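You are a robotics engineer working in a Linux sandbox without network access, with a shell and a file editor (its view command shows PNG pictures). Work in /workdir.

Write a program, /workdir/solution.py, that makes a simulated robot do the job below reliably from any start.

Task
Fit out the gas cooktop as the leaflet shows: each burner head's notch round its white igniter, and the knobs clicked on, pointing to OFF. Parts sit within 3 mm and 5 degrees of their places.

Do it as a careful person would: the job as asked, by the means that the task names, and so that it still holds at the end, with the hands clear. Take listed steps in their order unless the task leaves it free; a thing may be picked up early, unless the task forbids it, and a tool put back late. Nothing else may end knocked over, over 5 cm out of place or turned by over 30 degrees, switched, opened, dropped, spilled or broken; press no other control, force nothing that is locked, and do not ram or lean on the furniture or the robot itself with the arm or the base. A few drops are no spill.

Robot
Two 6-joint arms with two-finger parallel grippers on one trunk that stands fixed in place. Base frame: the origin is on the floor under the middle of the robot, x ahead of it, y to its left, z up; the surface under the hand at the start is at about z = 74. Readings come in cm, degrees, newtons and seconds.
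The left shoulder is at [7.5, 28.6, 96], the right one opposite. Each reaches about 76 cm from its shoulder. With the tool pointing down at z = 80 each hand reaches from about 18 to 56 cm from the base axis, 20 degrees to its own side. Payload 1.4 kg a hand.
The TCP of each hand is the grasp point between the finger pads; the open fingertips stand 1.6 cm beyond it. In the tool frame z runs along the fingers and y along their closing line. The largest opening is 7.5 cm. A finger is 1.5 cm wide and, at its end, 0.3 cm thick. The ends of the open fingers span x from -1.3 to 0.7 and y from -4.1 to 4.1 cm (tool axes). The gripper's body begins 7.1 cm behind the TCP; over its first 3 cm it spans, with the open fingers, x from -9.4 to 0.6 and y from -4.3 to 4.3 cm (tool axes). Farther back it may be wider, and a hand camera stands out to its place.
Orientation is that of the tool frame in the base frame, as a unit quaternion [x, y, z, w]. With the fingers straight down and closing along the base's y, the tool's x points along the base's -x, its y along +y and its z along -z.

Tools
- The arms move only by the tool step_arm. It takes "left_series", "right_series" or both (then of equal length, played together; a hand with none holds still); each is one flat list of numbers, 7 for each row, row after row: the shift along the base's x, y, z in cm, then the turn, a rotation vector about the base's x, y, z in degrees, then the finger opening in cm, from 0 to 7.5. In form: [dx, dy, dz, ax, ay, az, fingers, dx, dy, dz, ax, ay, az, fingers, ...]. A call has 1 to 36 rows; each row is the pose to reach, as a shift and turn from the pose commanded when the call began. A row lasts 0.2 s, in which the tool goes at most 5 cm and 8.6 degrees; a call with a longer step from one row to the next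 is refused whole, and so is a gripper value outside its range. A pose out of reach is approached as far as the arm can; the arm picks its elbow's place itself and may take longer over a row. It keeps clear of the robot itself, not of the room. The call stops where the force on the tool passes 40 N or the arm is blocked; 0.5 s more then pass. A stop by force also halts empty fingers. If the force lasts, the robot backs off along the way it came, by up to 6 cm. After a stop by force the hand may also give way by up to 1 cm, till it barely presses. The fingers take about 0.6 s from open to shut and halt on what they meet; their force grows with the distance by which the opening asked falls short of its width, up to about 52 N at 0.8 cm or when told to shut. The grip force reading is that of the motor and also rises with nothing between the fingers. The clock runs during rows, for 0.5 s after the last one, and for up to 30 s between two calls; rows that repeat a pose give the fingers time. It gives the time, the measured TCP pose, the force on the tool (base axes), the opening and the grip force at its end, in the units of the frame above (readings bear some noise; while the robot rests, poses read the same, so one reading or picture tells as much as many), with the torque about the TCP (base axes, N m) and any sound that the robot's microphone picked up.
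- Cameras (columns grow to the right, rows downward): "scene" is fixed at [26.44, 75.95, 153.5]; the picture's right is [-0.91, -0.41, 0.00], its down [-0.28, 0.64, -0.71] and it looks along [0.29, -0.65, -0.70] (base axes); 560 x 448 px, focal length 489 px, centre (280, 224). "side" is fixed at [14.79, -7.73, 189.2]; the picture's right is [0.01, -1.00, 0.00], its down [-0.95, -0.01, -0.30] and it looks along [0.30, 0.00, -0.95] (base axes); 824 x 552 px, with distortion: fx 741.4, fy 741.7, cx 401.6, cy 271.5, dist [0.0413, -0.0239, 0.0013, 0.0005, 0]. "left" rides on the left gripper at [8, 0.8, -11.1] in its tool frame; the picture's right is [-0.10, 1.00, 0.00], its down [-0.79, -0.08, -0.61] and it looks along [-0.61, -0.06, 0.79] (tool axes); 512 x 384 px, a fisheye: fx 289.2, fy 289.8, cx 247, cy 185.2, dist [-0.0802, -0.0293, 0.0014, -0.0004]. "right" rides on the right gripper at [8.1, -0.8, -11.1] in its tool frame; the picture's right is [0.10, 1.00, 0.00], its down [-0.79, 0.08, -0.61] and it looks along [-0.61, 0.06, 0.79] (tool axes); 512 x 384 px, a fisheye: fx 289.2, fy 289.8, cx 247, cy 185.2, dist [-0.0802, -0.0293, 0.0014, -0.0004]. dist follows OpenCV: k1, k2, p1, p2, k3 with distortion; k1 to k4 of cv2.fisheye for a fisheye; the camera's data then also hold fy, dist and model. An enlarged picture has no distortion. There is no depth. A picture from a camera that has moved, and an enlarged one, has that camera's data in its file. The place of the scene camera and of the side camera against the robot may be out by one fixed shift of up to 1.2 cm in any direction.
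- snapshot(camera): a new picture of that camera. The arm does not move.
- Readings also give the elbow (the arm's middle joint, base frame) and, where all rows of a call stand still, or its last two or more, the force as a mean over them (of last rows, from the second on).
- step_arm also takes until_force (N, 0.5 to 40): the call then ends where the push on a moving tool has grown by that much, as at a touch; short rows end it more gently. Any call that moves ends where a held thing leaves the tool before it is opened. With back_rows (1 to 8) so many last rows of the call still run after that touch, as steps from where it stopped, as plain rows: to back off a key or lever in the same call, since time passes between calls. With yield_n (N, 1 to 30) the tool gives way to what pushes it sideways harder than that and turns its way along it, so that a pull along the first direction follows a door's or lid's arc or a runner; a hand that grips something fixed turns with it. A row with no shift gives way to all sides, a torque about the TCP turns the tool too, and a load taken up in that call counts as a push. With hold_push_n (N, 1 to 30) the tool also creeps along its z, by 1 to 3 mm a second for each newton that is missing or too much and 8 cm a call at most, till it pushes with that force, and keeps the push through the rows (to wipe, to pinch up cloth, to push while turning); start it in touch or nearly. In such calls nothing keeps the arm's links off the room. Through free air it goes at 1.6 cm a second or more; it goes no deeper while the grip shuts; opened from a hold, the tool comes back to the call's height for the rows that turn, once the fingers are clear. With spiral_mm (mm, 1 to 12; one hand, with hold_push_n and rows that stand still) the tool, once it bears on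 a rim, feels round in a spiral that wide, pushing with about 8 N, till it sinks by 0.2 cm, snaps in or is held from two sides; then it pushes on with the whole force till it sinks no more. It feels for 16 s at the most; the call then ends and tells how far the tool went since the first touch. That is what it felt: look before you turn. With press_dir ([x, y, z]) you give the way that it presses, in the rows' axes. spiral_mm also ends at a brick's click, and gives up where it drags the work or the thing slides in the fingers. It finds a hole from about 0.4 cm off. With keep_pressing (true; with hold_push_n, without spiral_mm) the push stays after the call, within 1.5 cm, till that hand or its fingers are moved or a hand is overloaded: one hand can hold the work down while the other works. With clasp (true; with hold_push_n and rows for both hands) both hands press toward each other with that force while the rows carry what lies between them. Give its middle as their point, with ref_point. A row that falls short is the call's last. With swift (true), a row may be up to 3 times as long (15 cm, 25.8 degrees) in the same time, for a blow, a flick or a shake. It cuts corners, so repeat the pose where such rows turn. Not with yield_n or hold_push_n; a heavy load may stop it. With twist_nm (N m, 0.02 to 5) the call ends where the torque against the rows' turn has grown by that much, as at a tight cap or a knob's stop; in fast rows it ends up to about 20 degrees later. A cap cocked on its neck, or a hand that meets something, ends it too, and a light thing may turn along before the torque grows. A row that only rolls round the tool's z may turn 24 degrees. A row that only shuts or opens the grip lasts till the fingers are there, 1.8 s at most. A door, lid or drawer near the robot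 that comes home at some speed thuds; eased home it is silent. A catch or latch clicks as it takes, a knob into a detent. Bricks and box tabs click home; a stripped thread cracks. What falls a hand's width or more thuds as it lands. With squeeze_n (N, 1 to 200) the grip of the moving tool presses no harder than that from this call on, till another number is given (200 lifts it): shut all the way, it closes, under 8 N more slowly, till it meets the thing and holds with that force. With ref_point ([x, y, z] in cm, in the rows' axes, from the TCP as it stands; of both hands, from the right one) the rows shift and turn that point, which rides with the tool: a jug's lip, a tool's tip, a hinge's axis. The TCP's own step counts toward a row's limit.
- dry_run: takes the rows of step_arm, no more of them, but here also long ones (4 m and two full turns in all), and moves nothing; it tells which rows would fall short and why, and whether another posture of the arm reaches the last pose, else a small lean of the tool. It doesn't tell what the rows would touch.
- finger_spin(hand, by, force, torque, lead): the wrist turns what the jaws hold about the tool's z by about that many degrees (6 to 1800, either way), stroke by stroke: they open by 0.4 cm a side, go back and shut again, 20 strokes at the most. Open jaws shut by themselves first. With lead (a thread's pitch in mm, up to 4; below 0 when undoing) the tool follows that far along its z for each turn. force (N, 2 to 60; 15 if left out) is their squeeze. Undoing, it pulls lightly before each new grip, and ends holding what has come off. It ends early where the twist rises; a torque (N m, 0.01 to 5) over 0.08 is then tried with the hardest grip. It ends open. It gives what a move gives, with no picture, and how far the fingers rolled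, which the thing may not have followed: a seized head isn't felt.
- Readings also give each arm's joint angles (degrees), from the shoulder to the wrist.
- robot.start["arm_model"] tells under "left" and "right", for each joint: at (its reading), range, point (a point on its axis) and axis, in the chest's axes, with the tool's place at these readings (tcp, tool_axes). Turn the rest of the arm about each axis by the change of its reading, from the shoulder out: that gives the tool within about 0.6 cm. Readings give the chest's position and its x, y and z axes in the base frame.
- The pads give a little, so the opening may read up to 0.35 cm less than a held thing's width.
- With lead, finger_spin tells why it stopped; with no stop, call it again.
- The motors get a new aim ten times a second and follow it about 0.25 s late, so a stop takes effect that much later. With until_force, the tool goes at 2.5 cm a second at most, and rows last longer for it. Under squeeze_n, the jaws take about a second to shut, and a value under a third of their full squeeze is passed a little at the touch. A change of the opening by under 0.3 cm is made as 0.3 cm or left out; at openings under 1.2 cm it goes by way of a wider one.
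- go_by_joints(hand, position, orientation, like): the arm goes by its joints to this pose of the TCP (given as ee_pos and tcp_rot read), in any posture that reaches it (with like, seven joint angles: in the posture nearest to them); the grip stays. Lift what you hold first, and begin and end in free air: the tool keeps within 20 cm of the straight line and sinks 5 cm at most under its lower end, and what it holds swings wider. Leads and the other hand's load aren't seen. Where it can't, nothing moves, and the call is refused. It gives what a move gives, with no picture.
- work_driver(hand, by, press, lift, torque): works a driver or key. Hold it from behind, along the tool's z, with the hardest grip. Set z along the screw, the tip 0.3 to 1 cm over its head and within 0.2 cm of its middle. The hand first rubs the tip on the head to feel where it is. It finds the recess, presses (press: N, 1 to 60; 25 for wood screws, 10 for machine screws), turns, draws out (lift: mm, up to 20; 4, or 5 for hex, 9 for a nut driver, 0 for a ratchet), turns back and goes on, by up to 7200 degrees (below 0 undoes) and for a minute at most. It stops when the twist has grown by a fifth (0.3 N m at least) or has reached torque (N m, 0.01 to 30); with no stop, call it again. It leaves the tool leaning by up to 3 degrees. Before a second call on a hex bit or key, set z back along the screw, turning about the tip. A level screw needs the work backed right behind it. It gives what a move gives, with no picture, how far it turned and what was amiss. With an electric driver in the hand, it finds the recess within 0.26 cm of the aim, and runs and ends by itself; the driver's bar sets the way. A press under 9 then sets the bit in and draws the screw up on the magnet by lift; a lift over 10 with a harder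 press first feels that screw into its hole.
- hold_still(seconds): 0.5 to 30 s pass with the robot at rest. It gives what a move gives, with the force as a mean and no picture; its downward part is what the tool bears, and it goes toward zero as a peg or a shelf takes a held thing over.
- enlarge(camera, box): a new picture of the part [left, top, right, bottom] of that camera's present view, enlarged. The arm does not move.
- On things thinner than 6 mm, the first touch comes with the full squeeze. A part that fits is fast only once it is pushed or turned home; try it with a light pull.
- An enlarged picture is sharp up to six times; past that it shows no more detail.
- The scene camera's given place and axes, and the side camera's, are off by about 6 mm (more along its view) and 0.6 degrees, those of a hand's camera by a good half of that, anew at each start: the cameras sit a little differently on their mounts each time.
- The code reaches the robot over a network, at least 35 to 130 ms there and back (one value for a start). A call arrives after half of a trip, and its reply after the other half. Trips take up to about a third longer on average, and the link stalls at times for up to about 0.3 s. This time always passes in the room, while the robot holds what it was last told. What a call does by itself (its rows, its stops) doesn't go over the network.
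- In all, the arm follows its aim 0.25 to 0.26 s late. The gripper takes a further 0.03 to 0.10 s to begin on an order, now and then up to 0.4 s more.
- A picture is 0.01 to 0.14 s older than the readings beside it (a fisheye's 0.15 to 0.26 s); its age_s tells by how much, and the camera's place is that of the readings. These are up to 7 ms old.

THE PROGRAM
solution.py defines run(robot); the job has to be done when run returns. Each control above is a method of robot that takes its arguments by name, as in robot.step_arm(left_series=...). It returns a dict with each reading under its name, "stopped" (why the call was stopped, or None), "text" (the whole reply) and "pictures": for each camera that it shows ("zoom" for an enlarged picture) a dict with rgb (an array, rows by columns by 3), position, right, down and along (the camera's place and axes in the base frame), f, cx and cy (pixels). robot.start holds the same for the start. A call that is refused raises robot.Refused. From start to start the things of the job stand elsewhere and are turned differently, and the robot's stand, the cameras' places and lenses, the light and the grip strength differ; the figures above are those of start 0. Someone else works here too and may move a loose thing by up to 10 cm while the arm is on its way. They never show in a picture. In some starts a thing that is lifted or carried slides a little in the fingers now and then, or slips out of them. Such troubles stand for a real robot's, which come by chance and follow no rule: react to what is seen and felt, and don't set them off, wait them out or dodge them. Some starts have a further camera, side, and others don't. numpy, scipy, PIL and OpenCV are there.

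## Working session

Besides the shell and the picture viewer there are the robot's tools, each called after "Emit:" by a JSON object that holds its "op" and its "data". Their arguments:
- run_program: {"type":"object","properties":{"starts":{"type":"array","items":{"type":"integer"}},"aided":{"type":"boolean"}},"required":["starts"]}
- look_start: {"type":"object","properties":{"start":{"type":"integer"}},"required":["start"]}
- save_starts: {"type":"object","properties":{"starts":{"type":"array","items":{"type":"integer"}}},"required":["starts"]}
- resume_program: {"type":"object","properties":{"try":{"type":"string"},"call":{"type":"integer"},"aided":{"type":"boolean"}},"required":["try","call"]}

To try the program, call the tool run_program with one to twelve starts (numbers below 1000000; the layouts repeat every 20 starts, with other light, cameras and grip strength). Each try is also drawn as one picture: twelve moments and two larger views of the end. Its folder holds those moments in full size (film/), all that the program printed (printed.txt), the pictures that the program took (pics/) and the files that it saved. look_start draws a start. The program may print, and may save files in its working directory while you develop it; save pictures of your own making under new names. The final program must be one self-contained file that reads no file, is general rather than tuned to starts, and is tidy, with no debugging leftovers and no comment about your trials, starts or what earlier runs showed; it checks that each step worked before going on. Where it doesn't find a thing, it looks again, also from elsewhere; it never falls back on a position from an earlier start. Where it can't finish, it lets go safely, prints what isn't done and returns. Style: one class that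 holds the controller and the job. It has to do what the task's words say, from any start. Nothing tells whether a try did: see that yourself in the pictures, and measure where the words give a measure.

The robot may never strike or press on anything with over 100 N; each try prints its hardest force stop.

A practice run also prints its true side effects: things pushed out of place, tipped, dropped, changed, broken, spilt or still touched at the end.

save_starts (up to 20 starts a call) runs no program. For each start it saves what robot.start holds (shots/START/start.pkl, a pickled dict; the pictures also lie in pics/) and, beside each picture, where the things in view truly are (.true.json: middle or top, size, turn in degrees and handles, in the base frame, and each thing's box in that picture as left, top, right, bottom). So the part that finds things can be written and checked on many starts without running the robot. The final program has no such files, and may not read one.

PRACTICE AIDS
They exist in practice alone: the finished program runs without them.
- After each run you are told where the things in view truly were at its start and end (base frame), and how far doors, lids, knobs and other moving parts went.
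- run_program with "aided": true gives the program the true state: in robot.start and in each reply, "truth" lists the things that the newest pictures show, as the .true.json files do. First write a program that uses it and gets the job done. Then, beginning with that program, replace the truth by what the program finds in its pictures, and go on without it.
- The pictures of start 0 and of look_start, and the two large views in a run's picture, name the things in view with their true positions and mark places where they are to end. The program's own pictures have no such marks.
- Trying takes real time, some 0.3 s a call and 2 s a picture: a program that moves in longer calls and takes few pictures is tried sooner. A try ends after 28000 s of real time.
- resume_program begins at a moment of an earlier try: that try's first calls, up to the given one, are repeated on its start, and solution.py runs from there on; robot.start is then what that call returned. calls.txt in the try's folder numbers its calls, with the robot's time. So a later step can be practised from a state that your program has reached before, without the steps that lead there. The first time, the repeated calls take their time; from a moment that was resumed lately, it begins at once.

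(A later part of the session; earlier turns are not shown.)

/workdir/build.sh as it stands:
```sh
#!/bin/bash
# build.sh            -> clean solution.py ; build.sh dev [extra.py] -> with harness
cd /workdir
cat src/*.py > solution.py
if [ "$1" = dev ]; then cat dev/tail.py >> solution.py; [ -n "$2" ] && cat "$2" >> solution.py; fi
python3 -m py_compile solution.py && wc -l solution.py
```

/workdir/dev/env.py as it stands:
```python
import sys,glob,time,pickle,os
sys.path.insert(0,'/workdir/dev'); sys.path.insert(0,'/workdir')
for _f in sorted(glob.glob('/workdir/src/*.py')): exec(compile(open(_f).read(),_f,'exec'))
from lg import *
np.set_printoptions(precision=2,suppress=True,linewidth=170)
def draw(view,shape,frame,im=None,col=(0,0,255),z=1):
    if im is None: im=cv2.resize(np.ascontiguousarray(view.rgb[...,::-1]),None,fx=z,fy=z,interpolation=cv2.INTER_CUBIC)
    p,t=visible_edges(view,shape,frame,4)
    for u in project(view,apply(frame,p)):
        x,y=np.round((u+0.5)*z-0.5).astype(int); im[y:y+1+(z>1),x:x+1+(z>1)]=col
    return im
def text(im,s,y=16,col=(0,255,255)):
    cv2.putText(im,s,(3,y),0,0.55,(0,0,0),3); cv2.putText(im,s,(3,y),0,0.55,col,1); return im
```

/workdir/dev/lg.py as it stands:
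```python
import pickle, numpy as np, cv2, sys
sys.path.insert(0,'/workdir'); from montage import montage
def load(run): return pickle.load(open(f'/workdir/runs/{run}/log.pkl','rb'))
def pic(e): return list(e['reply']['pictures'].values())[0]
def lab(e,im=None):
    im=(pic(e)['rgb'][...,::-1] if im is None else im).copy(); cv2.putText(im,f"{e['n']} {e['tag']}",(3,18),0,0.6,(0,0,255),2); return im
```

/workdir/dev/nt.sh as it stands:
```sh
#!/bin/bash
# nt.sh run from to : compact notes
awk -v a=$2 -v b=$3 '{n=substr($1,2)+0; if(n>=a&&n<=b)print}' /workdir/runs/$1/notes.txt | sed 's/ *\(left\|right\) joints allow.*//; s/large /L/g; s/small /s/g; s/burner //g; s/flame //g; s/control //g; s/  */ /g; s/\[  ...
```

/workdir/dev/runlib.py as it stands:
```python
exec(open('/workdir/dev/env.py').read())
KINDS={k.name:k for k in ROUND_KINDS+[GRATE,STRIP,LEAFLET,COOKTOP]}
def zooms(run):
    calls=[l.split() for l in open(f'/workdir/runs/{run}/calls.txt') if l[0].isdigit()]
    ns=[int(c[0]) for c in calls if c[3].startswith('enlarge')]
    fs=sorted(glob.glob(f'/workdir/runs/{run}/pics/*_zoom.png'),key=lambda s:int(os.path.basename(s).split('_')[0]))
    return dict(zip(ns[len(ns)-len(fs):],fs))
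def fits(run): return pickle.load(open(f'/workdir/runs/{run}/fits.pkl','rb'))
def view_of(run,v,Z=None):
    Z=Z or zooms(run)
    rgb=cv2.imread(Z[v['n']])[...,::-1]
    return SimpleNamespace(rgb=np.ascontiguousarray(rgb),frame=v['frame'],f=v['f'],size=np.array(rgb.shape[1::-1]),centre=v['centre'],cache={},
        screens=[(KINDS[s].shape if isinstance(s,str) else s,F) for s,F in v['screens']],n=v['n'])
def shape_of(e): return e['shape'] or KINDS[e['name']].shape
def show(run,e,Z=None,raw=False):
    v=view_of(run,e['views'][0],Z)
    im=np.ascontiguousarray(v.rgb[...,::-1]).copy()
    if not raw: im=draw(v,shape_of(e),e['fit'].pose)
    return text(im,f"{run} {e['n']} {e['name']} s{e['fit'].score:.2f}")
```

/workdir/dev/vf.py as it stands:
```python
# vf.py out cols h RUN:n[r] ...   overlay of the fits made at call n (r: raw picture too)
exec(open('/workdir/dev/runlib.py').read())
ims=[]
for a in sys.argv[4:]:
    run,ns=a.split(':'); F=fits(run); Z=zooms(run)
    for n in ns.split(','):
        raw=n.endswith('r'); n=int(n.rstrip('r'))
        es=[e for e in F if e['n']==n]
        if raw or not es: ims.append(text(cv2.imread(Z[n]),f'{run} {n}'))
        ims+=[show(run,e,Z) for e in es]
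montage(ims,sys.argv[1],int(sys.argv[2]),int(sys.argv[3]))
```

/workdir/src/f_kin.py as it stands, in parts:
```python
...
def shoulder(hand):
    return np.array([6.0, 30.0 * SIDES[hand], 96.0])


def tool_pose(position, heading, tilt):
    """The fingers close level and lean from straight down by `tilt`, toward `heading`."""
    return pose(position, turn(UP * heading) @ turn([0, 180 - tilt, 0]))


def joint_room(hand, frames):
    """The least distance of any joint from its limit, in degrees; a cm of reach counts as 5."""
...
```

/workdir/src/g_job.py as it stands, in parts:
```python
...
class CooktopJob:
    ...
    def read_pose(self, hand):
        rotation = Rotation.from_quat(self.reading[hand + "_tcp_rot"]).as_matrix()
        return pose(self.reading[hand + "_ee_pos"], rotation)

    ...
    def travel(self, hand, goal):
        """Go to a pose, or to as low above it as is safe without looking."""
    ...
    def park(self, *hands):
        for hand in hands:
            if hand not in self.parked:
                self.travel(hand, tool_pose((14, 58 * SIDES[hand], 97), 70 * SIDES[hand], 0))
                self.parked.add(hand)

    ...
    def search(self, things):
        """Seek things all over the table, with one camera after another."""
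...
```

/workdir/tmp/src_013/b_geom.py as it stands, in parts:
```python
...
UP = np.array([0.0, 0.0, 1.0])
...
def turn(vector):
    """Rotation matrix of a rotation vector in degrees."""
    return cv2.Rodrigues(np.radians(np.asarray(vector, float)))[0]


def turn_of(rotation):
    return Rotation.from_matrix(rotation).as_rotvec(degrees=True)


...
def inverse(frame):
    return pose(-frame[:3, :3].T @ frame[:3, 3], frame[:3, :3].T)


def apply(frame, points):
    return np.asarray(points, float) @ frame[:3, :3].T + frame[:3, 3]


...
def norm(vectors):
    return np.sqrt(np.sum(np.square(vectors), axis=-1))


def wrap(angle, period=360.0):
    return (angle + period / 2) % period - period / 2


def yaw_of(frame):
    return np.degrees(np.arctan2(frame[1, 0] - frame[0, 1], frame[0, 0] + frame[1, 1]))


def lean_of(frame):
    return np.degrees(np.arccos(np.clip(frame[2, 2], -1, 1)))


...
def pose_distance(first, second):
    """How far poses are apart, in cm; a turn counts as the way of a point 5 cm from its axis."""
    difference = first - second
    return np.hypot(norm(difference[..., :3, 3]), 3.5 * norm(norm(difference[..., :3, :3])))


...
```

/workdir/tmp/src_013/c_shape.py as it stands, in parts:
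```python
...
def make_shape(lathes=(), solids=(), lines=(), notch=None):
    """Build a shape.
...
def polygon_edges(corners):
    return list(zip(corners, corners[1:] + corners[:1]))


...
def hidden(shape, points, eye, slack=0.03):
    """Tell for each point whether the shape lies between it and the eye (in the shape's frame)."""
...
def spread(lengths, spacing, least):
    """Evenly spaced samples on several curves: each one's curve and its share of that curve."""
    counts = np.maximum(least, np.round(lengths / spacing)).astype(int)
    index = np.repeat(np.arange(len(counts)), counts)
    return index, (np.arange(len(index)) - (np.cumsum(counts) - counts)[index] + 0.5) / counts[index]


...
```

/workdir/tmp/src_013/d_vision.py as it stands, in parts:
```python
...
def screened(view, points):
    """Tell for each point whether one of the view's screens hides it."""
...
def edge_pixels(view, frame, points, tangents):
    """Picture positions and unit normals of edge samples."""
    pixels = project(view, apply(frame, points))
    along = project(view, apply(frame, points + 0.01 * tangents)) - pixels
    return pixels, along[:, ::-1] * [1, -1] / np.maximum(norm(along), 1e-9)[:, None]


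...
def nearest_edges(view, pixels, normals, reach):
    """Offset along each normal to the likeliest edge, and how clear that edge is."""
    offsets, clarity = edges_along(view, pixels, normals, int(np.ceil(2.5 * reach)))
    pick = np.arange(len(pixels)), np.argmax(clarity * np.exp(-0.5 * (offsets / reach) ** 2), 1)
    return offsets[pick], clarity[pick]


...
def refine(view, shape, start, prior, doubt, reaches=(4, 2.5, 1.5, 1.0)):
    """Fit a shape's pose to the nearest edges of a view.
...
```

```bash
cd /workdir && f(){ echo "== $1"; dev/nt.sh $1 $2 $3 ${4:-140} | grep -v "find [Lk].* s0.[0-3]\|find s.* s0.[0-3]\| yaw "; }; f 018_start105 427 477 | grep -v "find\|err" | sed -n '1,3p;22,60p'; f 018_start112 566 582 | grep -v "err" | head -30
```

```text
== 018_start105
[427] next_move move 9.2 left T(70.07,27.56,76.73 h-43.1 t55.0) -> T(50.51,-0.17,80.43 h-40.3 t55.0) final=True
[427] approach left knob T(-0.82,0.69,2.73 h-40.0 t55.0)
[445] held (51.32,-0.93,79.50 y-0.3 l0.1) in tool [1.5 -0.01 2.39] [-0.82 -0. -0.57] truth[-1.12 -0.67 -0.01] y2 l0
[446] ~l n7 d[-0.14 0.14 -0.17] r0.2 got[-0.08 0.09 -0.33] F[-0.6 0.5 0.7] w3.38/50.8 
[447] held (51.38,-0.90,79.20 y-0.2 l0.2) in tool [1.49 0.01 2.4 ] [-0.82 -0.01 -0.58] truth[-1.29 -0.6 -0.01] y2 l0
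[447] lower (51.32,-0.86,77.70 y-0.3 l0.0)
[447] sink left 1.51
[448] ~l n2 d[0. 0. -0.5] r0.0 got[-0.01 0. -0.35] F[0.7 0.1 0.9] w3.38/50.7 
[449] ~l n2 d[0. 0. -0.5] r0.0 got[0.02 -0.04 -0.39] F[0.6 0.2 0.1] w3.38/51.0 
[450] ~l n2 d[0. 0. -0.5] r0.0 got[-0.06 -0.05 -0.45] F[0. -0.7 -0.4] w3.38/51.3 
[451] ~l n2 d[0. 0. -0.4] r0.0 got[0.03 -0.07 -0.27] F[-3.7 3. 4.6] w3.38/51.2 
[451] -> True
[452] held (51.40,-1.11,77.75 y-0.3 l0.5) in tool [1.5 0.03 2.41] [-0.82 -0.01 -0.58] truth[-1.19 -0.39 0.04] y3 l1
[452] -> 0.11
[452] press_home (51.32,-0.86,77.70 y-0.3 l0.0)
[453] ~l n2 d[0. 0. -0.35] r0.0 got[0.05 0.07 -0.11] F[-6.8 6. 10.9] w3.38/50.9 
[454] ~l n2 d[0. 0. -0.35] r0.0 got[-0.06 -0.04 -0.12] F[-14.8 11.1 19.3] w3.38/50.7 
[455] ~l n2 d[0. 0. -0.35] r0.0 got[0.01 0.02 0.07] F[-6.8 3.8 8.1] w3.38/50.7 stopped in row 2 (left hand): the force on the tool passed it
[455] !! TROUBLE in press_home the left arm was stopped: stopped in row 2 (left hand): the force on the tool passed its limit at 44 N (the r
[455] recover
[455] set_down (40.00,0.00,74.00 y40.0 l0.0)
[455] travel left T(38.90,-0.00,76.62 h-0.7 t54.7)
[456] ~l n3 d[0. 0. 3.87] r0.0 got[0.11 0.13 3.09] F[0.4 0.8 -1.5] w3.38/50.3 heard: pop | stops so far: 1, the hardest at 44 N
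[457] ~l n2 d[-0.11 -0.13 0.78] r0.2 got[-0.13 -0.08 0.84] F[0. -0.6 -0.6] w3.38/50.7 stops so far: 1, the hardest at 44 N
[458] ~l n8 d[-11.78 0.16 -0.06] r40.6 got[-11.77 0.14 0.18] F[-0.8 0. -1. ] w3.38/50.4 stops so far: 1, the hardest at 44 N
[459] ~l n3 d[-0.01 0.02 -5.25] r0.4 got[-0.14 -0.09 -5.06] F[-0.6 0.9 0.2] w3.38/50.5 stops so far: 1, the hardest at 44 N
[460] held (39.85,-0.11,76.67 y40.3 l0.2) in tool [1.54 0.03 2.4 ] [-0.82 -0.01 -0.57] truth[-1.15 -0.39 0.52] y43 l2
[462] ~l n8 d[0.07 -0.06 -2.4 ] r6.9 got[0.03 -0.11 -2.39] F[-1.1 1. 0.8] w3.38/50.7 stops so far: 1, the hardest at 44 N
[462] sink left 2.70
[463] ~l n2 d[0. 0. -0.5] r0.0 got[0.08 0.08 -0.54] F[-0.2 -0.9 1.1] w3.38/50.6 stops so far: 1, the hardest at 44 N
[464] ~l n2 d[0. 0. -0.5] r0.0 got[0.39 -0.28 -0.09] F[-1.6 1.1 3.7] w3.38/50.6 stops so far: 1, the hardest at 44 N
[465] ~l n2 d[0. 0. -0.5] r0.0 got[0.29 -0.07 -0.07] F[-1.8 1.2 5.5] w3.38/50.8 stops so far: 1, the hardest at 44 N
[466] ~l n2 d[0. 0. 0.65] r0.0 got[-0.14 0.07 0.12] F[1.2 -0.8 0.4] w3.38/50.4 stops so far: 1, the hardest at 44 N
[466] -> False
[467] held (40.64,-0.28,74.19 y42.1 l1.8) in tool [1.52 0.02 2.38] [-0.82 -0.01 -0.58] truth[-1.4 -0.64 -0.1 ] y43 l3
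[467] release
[468] ~l n2 d[0. 0. 0.] r0.0 got[-0.3 0.17 -0.2 ] F[-0.3 -0.7 -0.5] w5.29/0.0 stops so far: 1, the hardest at 44 N
[469] ~l n2 d[0. 0. 2.98] r0.0 got[0. 0.03 2.75] F[-0.3 -0.1 -0.6] w5.29/0.1 stops so far: 1, the hardest at 44 N
[470] => [('knob', '(40.64,-0.28,74.00 y40.6 l0.0)', False, 'truth[-1.54 -0.52 -0.01] y42 l0')]
[471] ~l n2 d[0. 0. 1.62] r0.0 got[-0.09 0.08 1.57] F[0.5 -0.5 -0.5] w5.29/0.0 stops so far: 1, the hardest at 44 N
[471] check_table
== 018_start112
[566] find knob s0.52 c234 d[0.02 0.02 0.02] r[0. 0.1 0. ] 1.0s
[566] held (45.82,-2.05,79.44 y0.4 l0.1) in tool [0.33 -0.02 2.02] [-0.33 -0. -0.94] truth[-0.52 0.55 -0.15] y1 l0
[566] find cooktop s0.62 c82 d[0.05 0.06 0.03] r[-0. -0.1 -0. ] 0.2s
[566] lower (45.77,-2.12,77.70 y0.1 l0.0)
[566] sink left 1.72
[567] ~l n2 d[0. 0. -0.5] r0.0 got[0.02 -0.05 -0.48] F[0.7 -0.3 -0.2] w3.43/55.3 stops so far: 1, the hardest at 44 N
[568] ~l n2 d[0. 0. -0.5] r0.0 got[-0.05 0.01 -0.54] F[0.5 0. -0.1] w3.43/55.9 stops so far: 1, the hardest at 44 N
[569] ~l n2 d[0. 0. -0.5] r0.0 got[0. 0.02 -0.51] F[0.2 0.4 3.7] w3.43/56.1 stops so far: 1, the hardest at 44 N
[570] ~l n2 d[0. 0. -0.27] r0.0 got[0.01 0.02 -0.05] F[-2. 0.5 6.3] w3.43/55.9 stops so far: 1, the hardest at 44 N
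[571] ~l n2 d[0. 0. -0.25] r0.0 got[0.03 0. -0.08] F[-4. 2.2 8.4] w3.43/55.8 stops so far: 1, the hardest at 44 N
[572] ~l n2 d[0. 0. -0.25] r0.0 got[-0.05 0. -0.07] F[-2.1 1.8 12.6] w3.43/55.7 stops so far: 1, the hardest at 44 N
[572] -> True
[573] find knob s0.44 c189 d[-0.03 0.08 0.02] r[0.4 0.5 -0.7] 1.1s
[574] find knob s0.42 c178 d[-0.05 0.09 0.03] r[0.5 0.6 -0.8] 1.5s
[574] held (45.68,-2.02,77.72 y-0.5 l1.0) in tool [0.41 0.02 1.95] [-0.35 -0. -0.94] truth[-0.49 0.53 0.07] y1 l0
[574] find cooktop s0.68 c111 d[0.04 -0.01 -0.25] r[0. -0.1 -0.1] 0.3s
[574] -> 0.30
[574] press_home (45.77,-2.12,77.70 y0.1 l0.0)
[575] ~l n2 d[0. 0. -0.35] r0.0 got[-0.04 0.03 -0.19] F[-4. 1.9 17.2] w3.42/55.4 heard: snap | stops so far: 1, the hardest at 44 N
[576] ~l n2 d[0. 0. 0.25] r0.0 got[0.02 -0.01 0.07] F[-4. 2.8 12. ] w3.42/55.6 stops so far: 1, the hardest at 44 N
[577] find knob s0.40 c171 d[-0.01 0.01 0. ] r[-0.1 -0.3 0.5] 1.1s
[578] find knob s0.40 c172 d[-0.01 -0. 0.01] r[-0.1 -0.3 0.5] 1.6s
[579] find knob s0.40 c171 d[-0.32 0.23 0.2 ] r[19. 22.6 0.6] 1.0s
[579] find knob s0.40 c171 d[0.3 -0.27 0.07] r[-19.3 -23.4 1. ] 1.0s
[579] !! TROUBLE in sight_held the knob is not seen in the fingers 
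[579] recover
[579] set_down (36.00,0.00,74.00 y30.0 l0.0)
[579] travel left T(35.71,0.04,75.97 h-9.4 t20.4)
[580] ~l n3 d[0. 0. 3.66] r0.0 got[0.13 -0.02 2.73] F[-0.2 -0.4 -0.3] w3.42/55.9 heard: pop | stops so far: 1, the hardest at 44 N
```

```bash
cd /workdir && python3 dev/vf.py tmp/a.png 4 420 018_start112:566r,577r; grep -h "meet the robot's body" runs/01[3-8]*/notes.txt | wc -l; grep -c "meet the robot's body" runs/01[3-8]*/notes.txt | grep -v ":0"; grep -n -B3 -m1 "meet the robot's body" runs/018_start116/notes.txt | cut -c1-150;  grep -n "travel\|meet the robot's body" runs/018_start116/notes.txt | grep -B1 -m1 "meet" | cut -c1-120
```

```text
17
runs/018_start105/notes.txt:4
runs/018_start107/notes.txt:10
runs/018_start116/notes.txt:3
137-[50]    yaw 0 ev26.6
138-[50]    err [-0.08  0.14 -0.41] [ 2.97  2.45 -1.4 ]
139-[50]  pick left large burner head T(-0.44,0.37,2.37 h-40.0 t35.0)
140:[51]    ~l n7 d[-0.18 -0.32 -2.3 ] r0.7 got[-0.34 -0.06 -0.29] F[-0.4  0.2  0.1] w7.5/0.0   left hand out of reach, approached as far as the arm c
133:[47]   travel left T(31.69,6.30,76.37 h18.1 t35.0)
140:[51]    ~l n7 d[-0.18 -0.32 -2.3 ] r0.7 got[-0.34 -0.06 -0.29] F[-0.4  0.2  0.1] w7.5/0.0   left hand out of reach, 
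```

View /workdir/tmp/a.png

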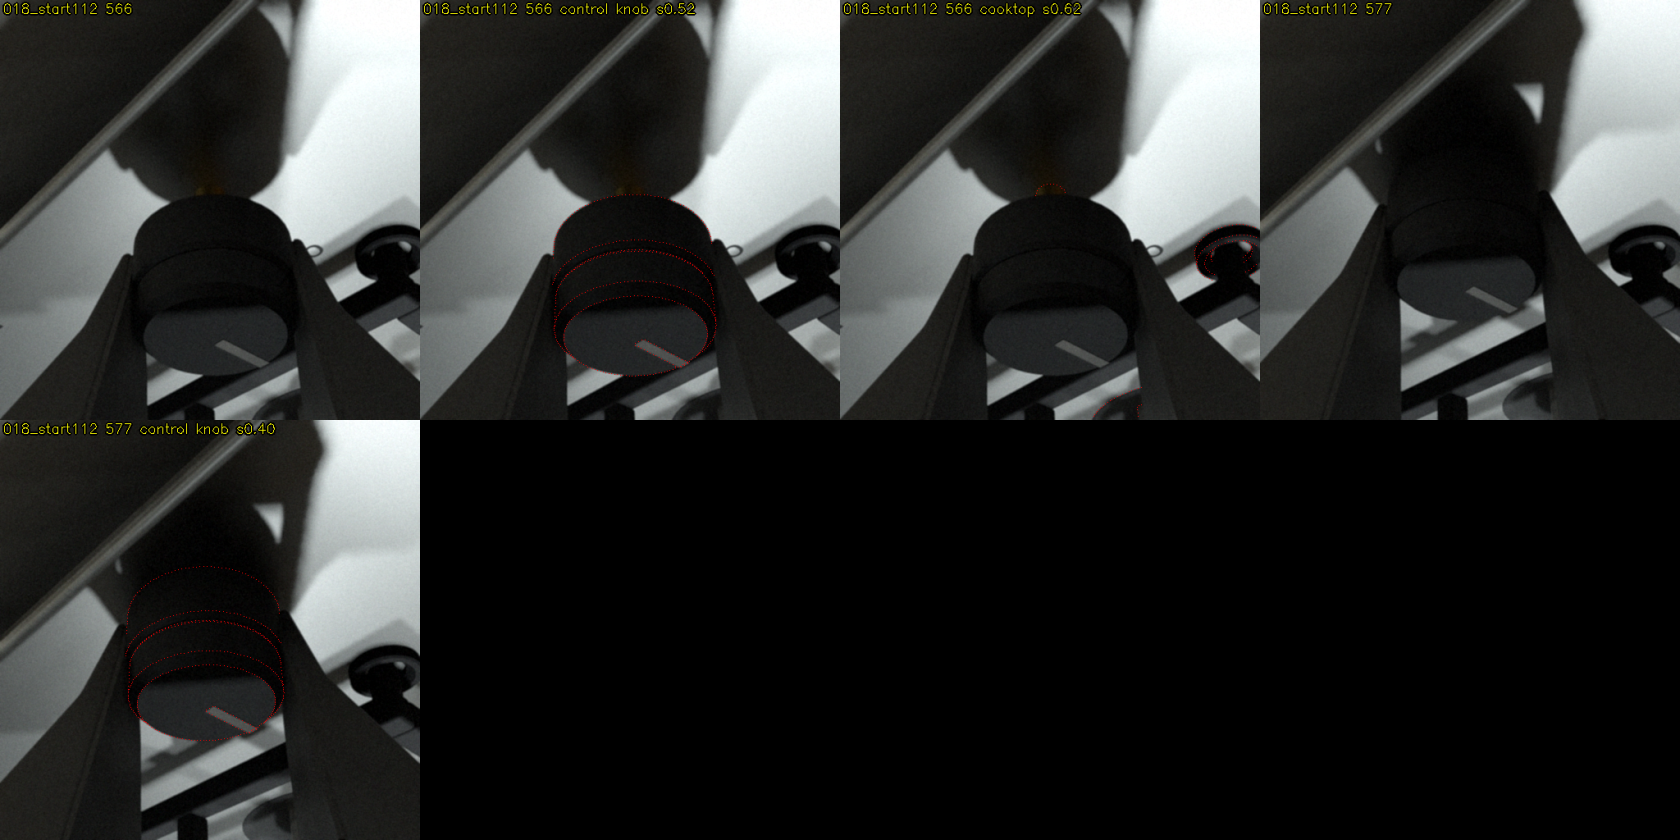

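```bash
cd /workdir && cat > dev/x3.py <<'EOF'
def DEV(job):
    import pickle
    R=job.robot._r; out=[]
    job.park('right')
    job.travel('left',tool_pose((38,12,92),-20,20))
    o=job.read_pose('left')
    for z in (76.4,82):
      for y in (-22,-14,-6,2,10,18,30,44):
        for h in (-100,-70,-40,-10,20,50):
          for t in (0,20,35,50):
            fr=[tool_pose((x,y,z),h,t) for x in np.arange(42,19.9,-1.0)]
            fr=[tool_pose((40,y,z+4),h,t)]+fr
            rows=[[*(f[:3,3]-o[:3,3]),*turn_of(f[:3,:3]@o[:3,:3].T),7.5] for f in fr]
            try: r=R.dry_run(left_series=np.ravel(rows).tolist()); tx=r['text']
            except Exception as e: tx='ERR '+str(e)
            out.append((z,y,h,t,tx))
    pickle.dump(out,open('dry.pkl','wb'))
EOF
./build.sh dev dev/x3.py
```

```text
1978 solution.py
```

Emit:
{"op": "run_program", "data": {"starts": [0], "aided": true}}

```text
start 0: the program ran to its end; ended at 60 s after 386 calls; force stops 0; side effects: none; picture: runs/019_start0/film.png
truly, at the start (base frame, cm): large burner head middle [45.7, 24.8, 75.2], turned 43.0 degrees; large flame ring middle [52.1, -43.1, 74.7], turned -129.0 degrees; large burner cap middle [41.5, -35.1, 74.7], turned 114.0 degrees; burner grate middle [78.0, 32.6, 76.9], turned 19.0 degrees; small burner head middle [41.3, 0.5, 75.2], turned 128.0 degrees; small flame ring middle [40.3, -15.1, 74.7], turned 81.0 degrees; small burner cap middle [52.4, -28.5, 74.7], turned 87.0 degrees; burner grate middle [76.7, -40.6, 76.9], turned 22.0 degrees; control knob middle [59.7, 31.7, 75.2], turned -60.0 degrees; control knob middle [43.2, 41.5, 75.2], turned -172.0 degrees
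truly, at the end (base frame, cm): large burner head middle [45.7, 24.8, 75.2], turned 43.0 degrees; large flame ring middle [52.1, -43.1, 74.7], turned -129.0 degrees; large burner cap middle [41.5, -35.1, 74.7], turned 114.0 degrees; burner grate middle [78.0, 32.6, 76.9], turned 19.0 degrees; small burner head middle [41.3, 0.5, 75.2], turned 128.0 degrees; small flame ring middle [40.3, -15.1, 74.7], turned 81.0 degrees; small burner cap middle [52.4, -28.5, 74.7], turned 87.0 degrees; burner grate middle [76.7, -40.6, 76.9], turned 22.0 degrees; control knob middle [59.7, 31.7, 75.2], turned -60.0 degrees; control knob middle [43.2, 41.5, 75.2], turned -172.0 degrees
```

```bash
cd /workdir && python3 - <<'EOF'
import pickle
o=pickle.load(open('runs/019_start0/dry.pkl','rb'))
for i in (0,40,87,110): print(o[i][:4],o[i][4][:700]); print()
EOF
```

```text
(76.4, -22, -100, 0) left hand would fall short: row 1, 2, 3, 4, 5, 6, 7, 8, 9, 10, 11, 12, 13, 14, 15, 16, 17, 18, 19, 20, 21, 22, 23, 24 (row 1: the arm can't take that pose from this posture; short by 14.2 cm and 32.0 degrees; no clear posture reaches the last pose from here)

(76.4, -14, 20, 0) left hand would fall short: row 1, 2, 3, 4, 5, 6, 7, 8, 9 (row 1: joint 4 at its end (1 is at the shoulder); short by 5.8 cm and 8.0 degrees; another posture of the arm reaches the last pose)

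(76.4, 2, -10, 50) left hand would fall short: row 15, 16, 17, 18, 19, 20, 21, 22, 23, 24 (row 15: the arm would meet the robot's body; short by 1.2 cm and 0.0 degrees; no clear posture reaches the last pose from here)

(76.4, 10, -10, 35) left hand would fall short: row 13, 14, 15, 16, 17, 18, 19, 20, 21, 22, 23, 24 (row 13: the arm would meet the robot's body; short by 0.7 cm and 0.0 degrees; no clear posture reaches the last pose from here; it does with the tool turned by [5.0, 30.0, 0.0] degrees about the base axes)
```

```bash
cd /workdir && cat > dev/dry.py <<'EOF'
exec(open('/workdir/dev/env.py').read())
import re
o=pickle.load(open('runs/019_start0/dry.pkl','rb'))
xs=np.r_[40,np.arange(42,19.9,-1.0)]
tab={}
for z,y,h,t,tx in o:
    m=re.search(r'short: row ([\d, ]+) \(row (\d+): ([^;]*);',tx)
    if not m: s='  ok'
    else:
        r=int(m.group(2)); body='body' in m.group(3)
        if r==1: s='   B' if body else '   -'
        else:
            room=joint_room('left',tool_pose((xs[r-1],y,z),h,t)[None])[0]
            s=f'{xs[r-1]:3.0f}'+('b' if body else 'j' if room<3 else 'J')
    tab[z,y,h,t]=s
for z in (76.4,82):
  print('z',z,' cols h=-100,-70,-40,-10,20,50 x t=0,20,35,50')
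  for y in (-22,-14,-6,2,10,18,30,44):
    print(f'{y:3d}',' |'.join(''.join(tab[z,y,h,t] for t in (0,20,35,50)) for h in (-100,-70,-40,-10,20,50)))
EOF
python3 dev/dry.py
```

```text
z 76.4  cols h=-100,-70,-40,-10,20,50 x t=0,20,35,50
-22    -   -   - 22b |   -   - 23b 23b |   -   - 27b 26b |   -   -   - 29b |   -   -   -   - |   -   -   -   -
-14    - 42j 22b 22b |   - 22b 23b 23b |   - 26b 27b 26b |   - 42j 31b 29b |   -   - 42j 29b |   -   -   -   -
 -6  42j 23b 22b 22b |   - 22b 23b 23b |   - 26b 27b 26b |   - 29b 31b 29b |  ok 29b 31b 29b | 21b 26b 29j   -
  2  23b 23b 22b 22b | 22b 22b 23b 23b | 20b 26b 27b 26b |  ok 29b 31b 29b |  ok 29b 31b 29b | 21b 26b 27b 33j
 10  23b 23b 22b 22b | 22b 22b 23b 23b | 20b 26b 27b 26b |  ok 29b 31b 29b |  ok 29b 31b 29b | 21b 26b 27b 28j
 18  23b 23b 22b 22b | 22b 22b 23b 23b | 20b 26b 27b 27j |  ok 29b 31b 29b |  ok 29b 31b 29b | 21b 26b 27b 25b
 30  23b 23b 27j   - | 22b 22b 23b 23b | 20b 26b 27b 26b | 20b 29b 31b 31j |  ok 29b 31b 30j | 21b 26b 27b 25b
 44  34j   -   -   - | 22b 22b 27j 37j | 20b 22b 23b 23b |  ok  ok 21b 23b |  ok 29b 31b 29b |  ok 26b 27b 26j
z 82  cols h=-100,-70,-40,-10,20,50 x t=0,20,35,50
-22    -   -   - 21b |   -   -   - 23b |   -   -   - 28b |   -   -   - 31b |   -   -   -   - |   -   -   -   -
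-14    -   - 21b 21b |   - 42j 22b 23b |   - 42j 27b 28b |   -   - 30b 31b |   -   -   - 31b |   -   -   -   -
 -6    - 21b 21b 21b |   - 22b 22b 23b |   - 21b 27b 28b |   -  ok 30b 31b | 42j  ok 29b 31b | 20b 22j   -   -
  2  22b 21b 21b 21b | 21b 22b 22b 23b | 20b 21b 27b 28b |  ok  ok 30b 31b |  ok  ok 29b 31b | 20b 21b 26b 33j
 10  22b 21b 21b 21b | 21b 22b 22b 23b | 20b 21b 27b 28b |  ok  ok 30b 31b |  ok  ok 29b 31b | 20b 21b 26b 28j
 18  22b 21b 21b 21b | 21b 22b 22b 23b | 20b 21b 27b 28b |  ok  ok 30b 31b |  ok  ok 29b 31b | 20b 21b 26b 27b
 30  22b 21b 27j   - | 21b 22b 22b 23b | 20b 21b 27b 28b | 21b 23b 30b 31b | 21b 22b 30b 31b | 20b 21b 26b 27b
 44  34j   -   -   - | 21b 21b 27j 37j | 20b 21b 22b 23b |  ok  ok 20b 22b |  ok  ok 30b 31b |  ok  ok 26b 27b
```

```bash
cd /workdir && cat > dev/errpred.py <<'EOF'
exec(open('/workdir/dev/env.py').read())
import re
def load(d):
    out=[];cur=None;ctx=None
    for l in open(d+'/notes.txt'):
        for c in ('set_down','insert','approach','register'):
            if re.search(r'\]\s+'+c,l): ctx=c
        m=re.search(r'travel (\w+) T\(([-\d.]+),([-\d.]+),([-\d.]+) h([-\d.]+) t([\d.]+)',l)
        if m: v=list(map(float,m.groups()[1:])); cur=[m.group(1),tool_pose(v[:3],v[3],v[4]),None,None]; out.append(cur)
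        m=re.search(r' err \[([^\]]*)\] \[([^\]]*)\]',l)
        if m and cur and ctx!='set_down': cur[2]=np.array(m.group(1).split(),float); cur[3]=np.array(m.group(2).split(),float); cur.append(ctx)
    return [o[:5] for o in out if o[2] is not None]
def wristp(hand,F): return F[:3,3]-F[:3,:3]@[4.4,0,16.63]
def bearing(hand,F):
    w=wristp(hand,F)-shoulder(hand); return np.degrees(np.arctan2(w[1],w[0]))
def pred(hand,known,F,mode,lever=0,share=1):
    if mode=='near':
        k=min(known,key=lambda k:pose_distance(k[0],F)); return k[1],k[2]
    ps=[];rs=[];ws=[]
    for G,p,r in known:
        R=turn(UP*(bearing(hand,F)-bearing(hand,G)))
        armG=lever*(G[:3,3]-wristp(hand,G)); armF=lever*(F[:3,3]-wristp(hand,F))
        r2=R@r; p2=R@(p-np.cross(np.radians(r),armG))+np.cross(np.radians(r2),armF)
        ps.append(p2); rs.append(r2); ws.append(1/(pose_distance(G,F)+1)**share)
    ws=np.array(ws)/sum(ws); return ws@np.array(ps),ws@np.array(rs)
D=[load(d) for d in sorted(glob.glob('runs/01[38]_start*'))]
for mode,lever,share in [('near',0,0),('t',0,20),('t',0,3),('t',0,2),('t',0,1),('t',0.5,2),('t',1,2),('t',1,3),('t',1.3,2)]:
    E=[]
    for d in D:
        known={'left':[],'right':[]}
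        for hand,F,p,r,ctx in d:
            if known[hand]:
                pp,rr=pred(hand,known[hand],F,mode,lever,share); E.append((norm((pp-p)[:2]),abs(pp-p)[2],norm(rr-r)))
            known[hand].append((F,p,r))
    E=np.array(E); print(mode,lever,share,len(E),*[np.percentile(E[:,i],[50,90,99,100]).round(2) for i in range(3)])
EOF
python3 dev/errpred.py
```

```text
near 0 0 421 [0.3  0.78 1.8  3.61] [0.2  0.69 1.28 2.73] [1.04 2.62 4.36 8.15]
t 0 20 421 [0.32 0.92 1.81 3.06] [0.18 0.66 1.24 1.82] [0.75 2.23 4.   5.65]
t 0 3 421 [0.3  0.89 1.83 2.67] [0.15 0.59 1.23 1.88] [0.71 1.91 3.71 5.96]
t 0 2 421 [0.32 0.97 1.83 2.67] [0.16 0.61 1.18 1.96] [0.73 1.84 3.48 6.03]
t 0 1 421 [0.39 1.1  1.86 2.67] [0.19 0.63 1.18 2.1 ] [0.75 1.83 3.47 5.82]
t 0.5 2 421 [0.34 0.97 2.02 2.69] [0.14 0.49 0.93 1.78] [0.73 1.84 3.48 6.03]
t 1 2 421 [0.36 1.03 2.05 2.73] [0.12 0.41 0.89 1.71] [0.73 1.84 3.48 6.03]
t 1 3 421 [0.34 0.99 1.97 2.75] [0.12 0.39 0.9  1.68] [0.71 1.91 3.71 5.96]
t 1.3 2 421 [0.38 1.07 2.04 2.76] [0.12 0.39 0.87 1.67] [0.73 1.84 3.48 6.03]
```

```bash
cd /workdir && cat dev/env.py | head -20; cat > dev/mkyaw.py <<'EOF'
exec(open('/workdir/dev/runlib.py').read())
out=[]
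for d in sorted(glob.glob('runs/01[3-8]_start*')):
    run=d[5:]
    if not os.path.exists(d+'/fits.pkl'): continue
    Z=zooms(run); seen=set(); st=pickle.load(open(d+'/state.pkl','rb'))
    for e in fits(run):
        if ('head' in e['name'] or 'knob' in e['name']) and e['fit'].score>0.45 and (e['n'],e['name']) not in seen:
            F=e['fit'].pose; c=apply(F,KINDS[e['name']].shape.middle)
            T=[t for t in e['truth'] if t['name']==e['name'] and norm(c-t['centre'])<4.5]
            if not T or lean_of(F)>10: continue
            t=min(T,key=lambda t:norm(c-t['centre']))
            if t['tilt']>8 or e['views'][0]['n'] not in Z: continue
            seen.add((e['n'],e['name']))
            out.append(dict(run=run,n=e['n'],name=e['name'],v=e['views'][0],path=Z[e['views'][0]['n']],pose=F,doubt=e['doubt'],guess=e['guess'],yaw=t['yaw']+90,score=e['fit'].score,hobyaw=yaw_of(st['cooktop'])))
pickle.dump(out,open('tmp/yawset.pkl','wb'))
print(len(out),sum('head' in o['name'] for o in out),out[5]['yaw'])
EOF
python3 dev/mkyaw.py
```

```text
import sys,glob,time,pickle,os
sys.path.insert(0,'/workdir/dev'); sys.path.insert(0,'/workdir')
for _f in sorted(glob.glob('/workdir/src/*.py')): exec(compile(open(_f).read(),_f,'exec'))
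from lg import *
np.set_printoptions(precision=2,suppress=True,linewidth=170)
def draw(view,shape,frame,im=None,col=(0,0,255),z=1):
    if im is None: im=cv2.resize(np.ascontiguousarray(view.rgb[...,::-1]),None,fx=z,fy=z,interpolation=cv2.INTER_CUBIC)
    p,t=visible_edges(view,shape,frame,4)
    for u in project(view,apply(frame,p)):
        x,y=np.round((u+0.5)*z-0.5).astype(int); im[y:y+1+(z>1),x:x+1+(z>1)]=col
    return im
def text(im,s,y=16,col=(0,255,255)):
    cv2.putText(im,s,(3,y),0,0.55,(0,0,0),3); cv2.putText(im,s,(3,y),0,0.55,col,1); return im
1227 693 133.0
```

```bash
cd /workdir && cat > dev/yaw1.py <<'EOF'
exec(open('/workdir/dev/runlib.py').read())
S=[o for o in pickle.load(open('tmp/yawset.pkl','rb')) if 'head' in o['name']]
def support_at(view,frame,points,tangents):
    reach = max(1.2, 0.05 * view.f / norm(frame[:3, 3] - view.frame[:3, 3]))
    offset, clarity = nearest_edges(view, *edge_pixels(view, frame, points, tangents), reach)
    return np.minimum(1.5 * clarity, 1) * np.exp(-0.5 * (offset / reach) ** 2)
def parts(view,shape,frame):
    along = shape.lines[:, 1] - shape.lines[:, 0]
    index, share = spread(norm(along), 0.1, 2)
    points, tangents = shape.lines[index, 0] + along[index] * share[:, None], along[index]
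    yaws = np.arange(0, 360, 2.0)
    rotations = Rotation.from_rotvec(yaws[:, None] * UP, degrees=True).as_matrix()
    eye=apply(inverse(frame), view.frame[:3, 3])
    eyes = np.repeat(eye @ rotations, len(points), 0)
    shown = ~hidden(shape, np.tile(points, (len(yaws), 1)), eyes)
    points, tangents = ((vectors @ rotations.transpose(0, 2, 1)).reshape(-1, 3) for vectors in (points, tangents))
    shown &= ~screened(view, apply(frame, points))
    sup=support_at(view,frame,points,tangents).reshape(180,-1); shown=shown.reshape(180,-1)
    rim=[]
    whole=SimpleNamespace(**{**vars(shape),'notch':None})
    for _,_,r,z in shape.circles[shape.circles[:,2]>shape.notch[0]]:
        p=rotations@[-r,0,z]; t=rotations@[0,1,0]
        v=~hidden(whole,p,eye)&~screened(view,apply(frame,p))
        rim.append((support_at(view,frame,p,t),v,r))
    return sup,shown,rim,index
out=[]
for o in S:
    v=view_of(o['run'],o['v'],{o['v']['n']:o['path']})
    out.append((o,parts(v,KINDS[o['name']].shape,o['pose'])))
pickle.dump([({k:x for k,x in o.items() if k!='v'},o['v']['frame'],p) for o,p in out],open('tmp/yawparts.pkl','wb'))
EOF
time python3 dev/yaw1.py; cat > dev/yaw2.py <<'EOF'
exec(open('/workdir/dev/env.py').read())
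from scipy.ndimage import uniform_filter1d as uf
D=pickle.load(open('tmp/yawparts.pkl','rb'))
yaws=np.arange(0,360,2.0)
def ev(p,k,a,c=0.3):
    sup,shown,rim,index=p
    e=((sup-c)*shown).sum(1)
    for s,v,r in rim:
        half=int(np.degrees(np.arcsin(0.45/r))/2); n=2*half+1-2
        g=uf(s*v,n,mode='wrap'); gv=uf(v*1.0,n,mode='wrap')
        fl=np.minimum(np.roll(g,2*half+1),np.roll(g,-2*half-1))
        e=e+k*(a*fl*gv-g)
    return e
def run(k,a,c=0.3,show=False):
    R=[]
    for o,cam,p in D:
        e=ev(p,k,a,c); y=yaws[np.argmax(e)]; m=e.max()-max(e[abs(wrap(yaws-y))>30].max(),0)
        R.append((m,abs(wrap(yaw_of(o['pose'])+y-o['yaw']))<12,cam[2,3]>130,o))
    m=np.array([r[0] for r in R]); ok=np.array([r[1] for r in R]); room=np.array([r[2] for r in R])
    w=np.sort(m[~ok])[::-1]
    print(f'k{k} a{a} c{c} right {ok.mean():.3f} wrong top',w[:6].round(1),'right above worst wrong: hand %.3f room %.3f'%((m[ok&~room]>w[0]).sum()/(~room).sum(),(m[ok&room]>w[0]).sum()/room.sum()),'above 6th %.3f'%((m[ok]>w[5]).sum()/len(m)))
    if show:
        for r in sorted([r for r in R if not r[1]],key=lambda r:-r[0])[:8]: print(r[3]['run'],r[3]['n'],r[3]['name'],round(r[0],1),round(r[3]['score'],2),r[2])
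    return R
if __name__=='__main__':
  run(0,0,show=True)
  for k in (3,5,8):
    for a in (0.5,0.7,1.0): run(k,a)
  run(5,0.7,0.2); run(5,0.7,0.4); run(5,0.7,show=True)
EOF
python3 dev/yaw2.py
```

```text
k0 a0 c0.3 right 0.815 wrong top [12.5 11.2  9.6  8.1  7.9  7.5] right above worst wrong: hand 0.636 room 0.618 above 6th 0.714
018_start108 99 small burner head 12.5 0.72 True
018_start112 91 large burner head 11.2 0.83 True
018_start112 128 large burner head 9.6 0.83 True
018_start104 72 large burner head 8.1 0.77 False
018_start106 109 large burner head 7.9 0.74 False
018_start106 66 large burner head 7.5 0.69 False
018_start104 69 large burner head 7.5 0.71 False
018_start111 79 small burner head 7.4 0.76 True
k3 a0.5 c0.3 right 0.877 wrong top [6.9 6.2 5.6 5.6 4.9 4.6] right above worst wrong: hand 0.768 room 0.863 above 6th 0.811
k3 a0.7 c0.3 right 0.877 wrong top [7.1 6.1 6.1 5.7 4.8 4.1] right above worst wrong: hand 0.770 room 0.863 above 6th 0.812
k3 a1.0 c0.3 right 0.866 wrong top [7.5 6.9 6.2 6.1 5.9 5.4] right above worst wrong: hand 0.760 room 0.873 above 6th 0.802
k5 a0.5 c0.3 right 0.908 wrong top [5.8 5.2 5.2 4.  3.9 3.8] right above worst wrong: hand 0.792 room 0.902 above 6th 0.844
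k5 a0.7 c0.3 right 0.899 wrong top [5.8 5.7 5.3 4.4 3.6 3.2] right above worst wrong: hand 0.792 room 0.902 above 6th 0.847
k5 a1.0 c0.3 right 0.885 wrong top [7.6 5.7 4.4 4.2 4.2 4.1] right above worst wrong: hand 0.770 room 0.902 above 6th 0.828
k8 a0.5 c0.3 right 0.909 wrong top [5.7 5.3 4.4 3.5 3.2 3. ] right above worst wrong: hand 0.809 room 0.941 above 6th 0.864
k8 a0.7 c0.3 right 0.903 wrong top [6.3 5.5 5.4 4.  4.  3.8] right above worst wrong: hand 0.804 room 0.941 above 6th 0.860
k8 a1.0 c0.3 right 0.890 wrong top [7.9 5.3 5.1 4.8 4.6 4.6] right above worst wrong: hand 0.783 room 0.912 above 6th 0.841
k5 a0.7 c0.2 right 0.861 wrong top [7.7 7.6 6.1 6.  5.8 4.8] right above worst wrong: hand 0.760 room 0.892 above 6th 0.805
k5 a0.7 c0.4 right 0.915 wrong top [5.3 4.  3.1 2.6 2.3 2.1] right above worst wrong: hand 0.805 room 0.922 above 6th 0.874
k5 a0.7 c0.3 right 0.899 wrong top [5.8 5.7 5.3 4.4 3.6 3.2] right above worst wrong: hand 0.792 room 0.902 above 6th 0.847
018_start106 66 large burner head 5.8 0.69 False
013_start0 113 large burner head 5.7 0.75 False
018_start116 142 small burner head 5.3 0.78 False
013_start0 103 large burner head 4.4 0.78 False
018_start112 91 large burner head 3.6 0.83 True
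013_start0 110 large burner head 3.2 0.75 False
018_start106 68 large burner head 3.2 0.71 False
013_start0 158 large burner head 2.9 0.72 False
real	1m38.588s
user	1m28.339s
sys	0m11.960s
```

```bash
cd /workdir && python3 - <<'EOF'
exec(open('dev/yaw2.py').read().split("if __name__")[0])
for k in (6,8,11):
  for a in (0.5,0.65):
    for c in (0.4,0.5): run(k,a,c)
R=run(8,0.6,0.4,show=True)
m=np.array([r[0] for r in R]); ok=np.array([r[1] for r in R]); room=np.array([r[2] for r in R])
for th in (2,3,4,5,6,8): print(th,(m[ok&~room]>th).sum(),(m[~ok&~room]>th).sum(),(~room).sum(),'room',(m[ok&room]>th).sum(),(m[~ok&room]>th).sum(),room.sum())
EOF
cat > dev/knobcal.py <<'EOF'
exec(open('/workdir/dev/runlib.py').read())
S=[o for o in pickle.load(open('tmp/yawset.pkl','rb')) if 'knob' in o['name'] and o['v']['frame'][2,3]<110 and abs(wrap(yaw_of(o['pose'])-o['yaw']))<12][::2]
profile = [(0, 0), (1.8, 0), (1.8, 1.25), (1.67, 1.39), (1.7, 1.45), (1.7, 2.2), (1.5, 2.4),(0, 2.4)]
def shp(z): return make_shape([(0, 0, profile)], lines=polygon_edges([(0.09, 0.145, z), (1.52, 0.145, z), (1.52, -0.145, z), (0.09, -0.145, z)]))
zs=[2.41,2.42,2.43,2.44,2.45]; out=[]
for o in S:
    v=view_of(o['run'],o['v'],{o['v']['n']:o['path']})
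    eye=apply(inverse(o['pose']),v.frame[:3,3])-[0,0,2.4]
    lever=eye[1]/eye[2]
    r=[refine(v,shp(z),o['pose'],o['guess'],o['doubt'],(1.5,1.0,1.0)) for z in zs]
    out.append((lever,[wrap(o['yaw']-yaw_of(f.pose)) for f in r],[f.score for f in r],np.degrees(np.arctan2(eye[2],norm(eye[:2])))))
L=np.array([o[0] for o in out]); E=np.array([o[1] for o in out]); el=np.array([o[3] for o in out])
k=(abs(L)<6)&(el>8)
for i,z in enumerate(zs): print(z,np.polyfit(L[k],E[k,i],1),E[k,i].std().round(2),np.mean([o[2][i] for o in out]).round(4))
for a,b in ((0,10),(10,15),(15,20),(20,30),(30,60)):
    k=(el>=a)&(el<b); print(a,b,k.sum(),E[k].std(0),abs(E[k]).max(0) if k.any() else '')
EOF
python3 dev/knobcal.py
```

```text
k6 a0.5 c0.4 right 0.911 wrong top [5.1 2.8 2.5 2.  2.  1.7] right above worst wrong: hand 0.797 room 0.922 above 6th 0.872
k6 a0.5 c0.5 right 0.906 wrong top [4.1 1.  1.  1.  0.9 0.9] right above worst wrong: hand 0.783 room 0.892 above 6th 0.853
k6 a0.65 c0.4 right 0.912 wrong top [5.5 3.  2.9 2.7 2.3 2.3] right above worst wrong: hand 0.807 room 0.922 above 6th 0.873
k6 a0.65 c0.5 right 0.908 wrong top [4.5 1.5 1.  1.  1.  0.9] right above worst wrong: hand 0.795 room 0.892 above 6th 0.864
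k8 a0.5 c0.4 right 0.900 wrong top [4.7 2.6 2.3 2.1 1.7 1.7] right above worst wrong: hand 0.812 room 0.912 above 6th 0.863
k8 a0.5 c0.5 right 0.896 wrong top [3.7 2.2 1.7 1.  1.  1. ] right above worst wrong: hand 0.795 room 0.892 above 6th 0.847
k8 a0.65 c0.4 right 0.902 wrong top [5.2 2.9 2.5 2.4 2.3 1.9] right above worst wrong: hand 0.821 room 0.941 above 6th 0.867
k8 a0.65 c0.5 right 0.898 wrong top [4.2 3.  2.3 1.1 1.  1. ] right above worst wrong: hand 0.804 room 0.902 above 6th 0.854
k11 a0.5 c0.4 right 0.898 wrong top [4.  3.8 2.8 2.1 1.6 1.5] right above worst wrong: hand 0.816 room 0.931 above 6th 0.854
k11 a0.5 c0.5 right 0.883 wrong top [3.  1.9 1.5 1.4 1.  1. ] right above worst wrong: hand 0.804 room 0.912 above 6th 0.838
k11 a0.65 c0.4 right 0.896 wrong top [4.7 4.6 3.3 2.7 2.4 2.2] right above worst wrong: hand 0.821 room 0.951 above 6th 0.861
k11 a0.65 c0.5 right 0.887 wrong top [3.7 2.7 2.7 1.4 1.  1. ] right above worst wrong: hand 0.812 room 0.941 above 6th 0.851
k8 a0.6 c0.4 right 0.902 wrong top [5.  2.9 2.4 2.4 2.2 1.7] right above worst wrong: hand 0.817 room 0.931 above 6th 0.867
018_start116 142 small burner head 5.0 0.78 False
013_start2 117 small burner head 2.9 0.78 False
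013_start0 103 large burner head 2.4 0.78 False
013_start2 121 small burner head 2.4 0.7 False
013_start2 112 small burner head 2.2 0.8 False
018_start106 68 large burner head 1.7 0.71 False
018_start112 69 large burner head 1.6 0.69 False
018_start116 136 small burner head 1.6 0.75 False
2 499 5 591 room 101 0 102
3 494 1 591 room 99 0 102
4 487 1 591 room 97 0 102
5 483 1 591 room 95 0 102
6 473 0 591 room 92 0 102
8 449 0 591 room 90 0 102
2.41 [1.2  0.04] 2.49 0.6648
2.42 [0.86 0.03] 1.92 0.6696
2.43 [0.45 0.04] 1.41 0.672
2.44 [0.12 0.01] 1.36 0.6695
2.45 [ 0.23 -0.26] 1.92 0.6621
0 10 8 [2.95 2.34 2.22 3.17 3.44] [9.74 7.67 5.94 9.22 8.55]
10 15 23 [4.91 3.54 1.79 1.35 3.11] [7.51 5.88 3.46 5.04 8.14]
15 20 22 [3.83 3.29 3.04 3.33 3.85] [8.46 8.12 8.53 9.06 9.54]
20 30 58 [1.87 1.39 0.99 0.66 1.3 ] [3.73 2.72 3.   2.02 3.39]
30 60 113 [1.23 0.94 0.75 0.74 0.96] [3.68 3.06 2.17 1.8  2.24]
```

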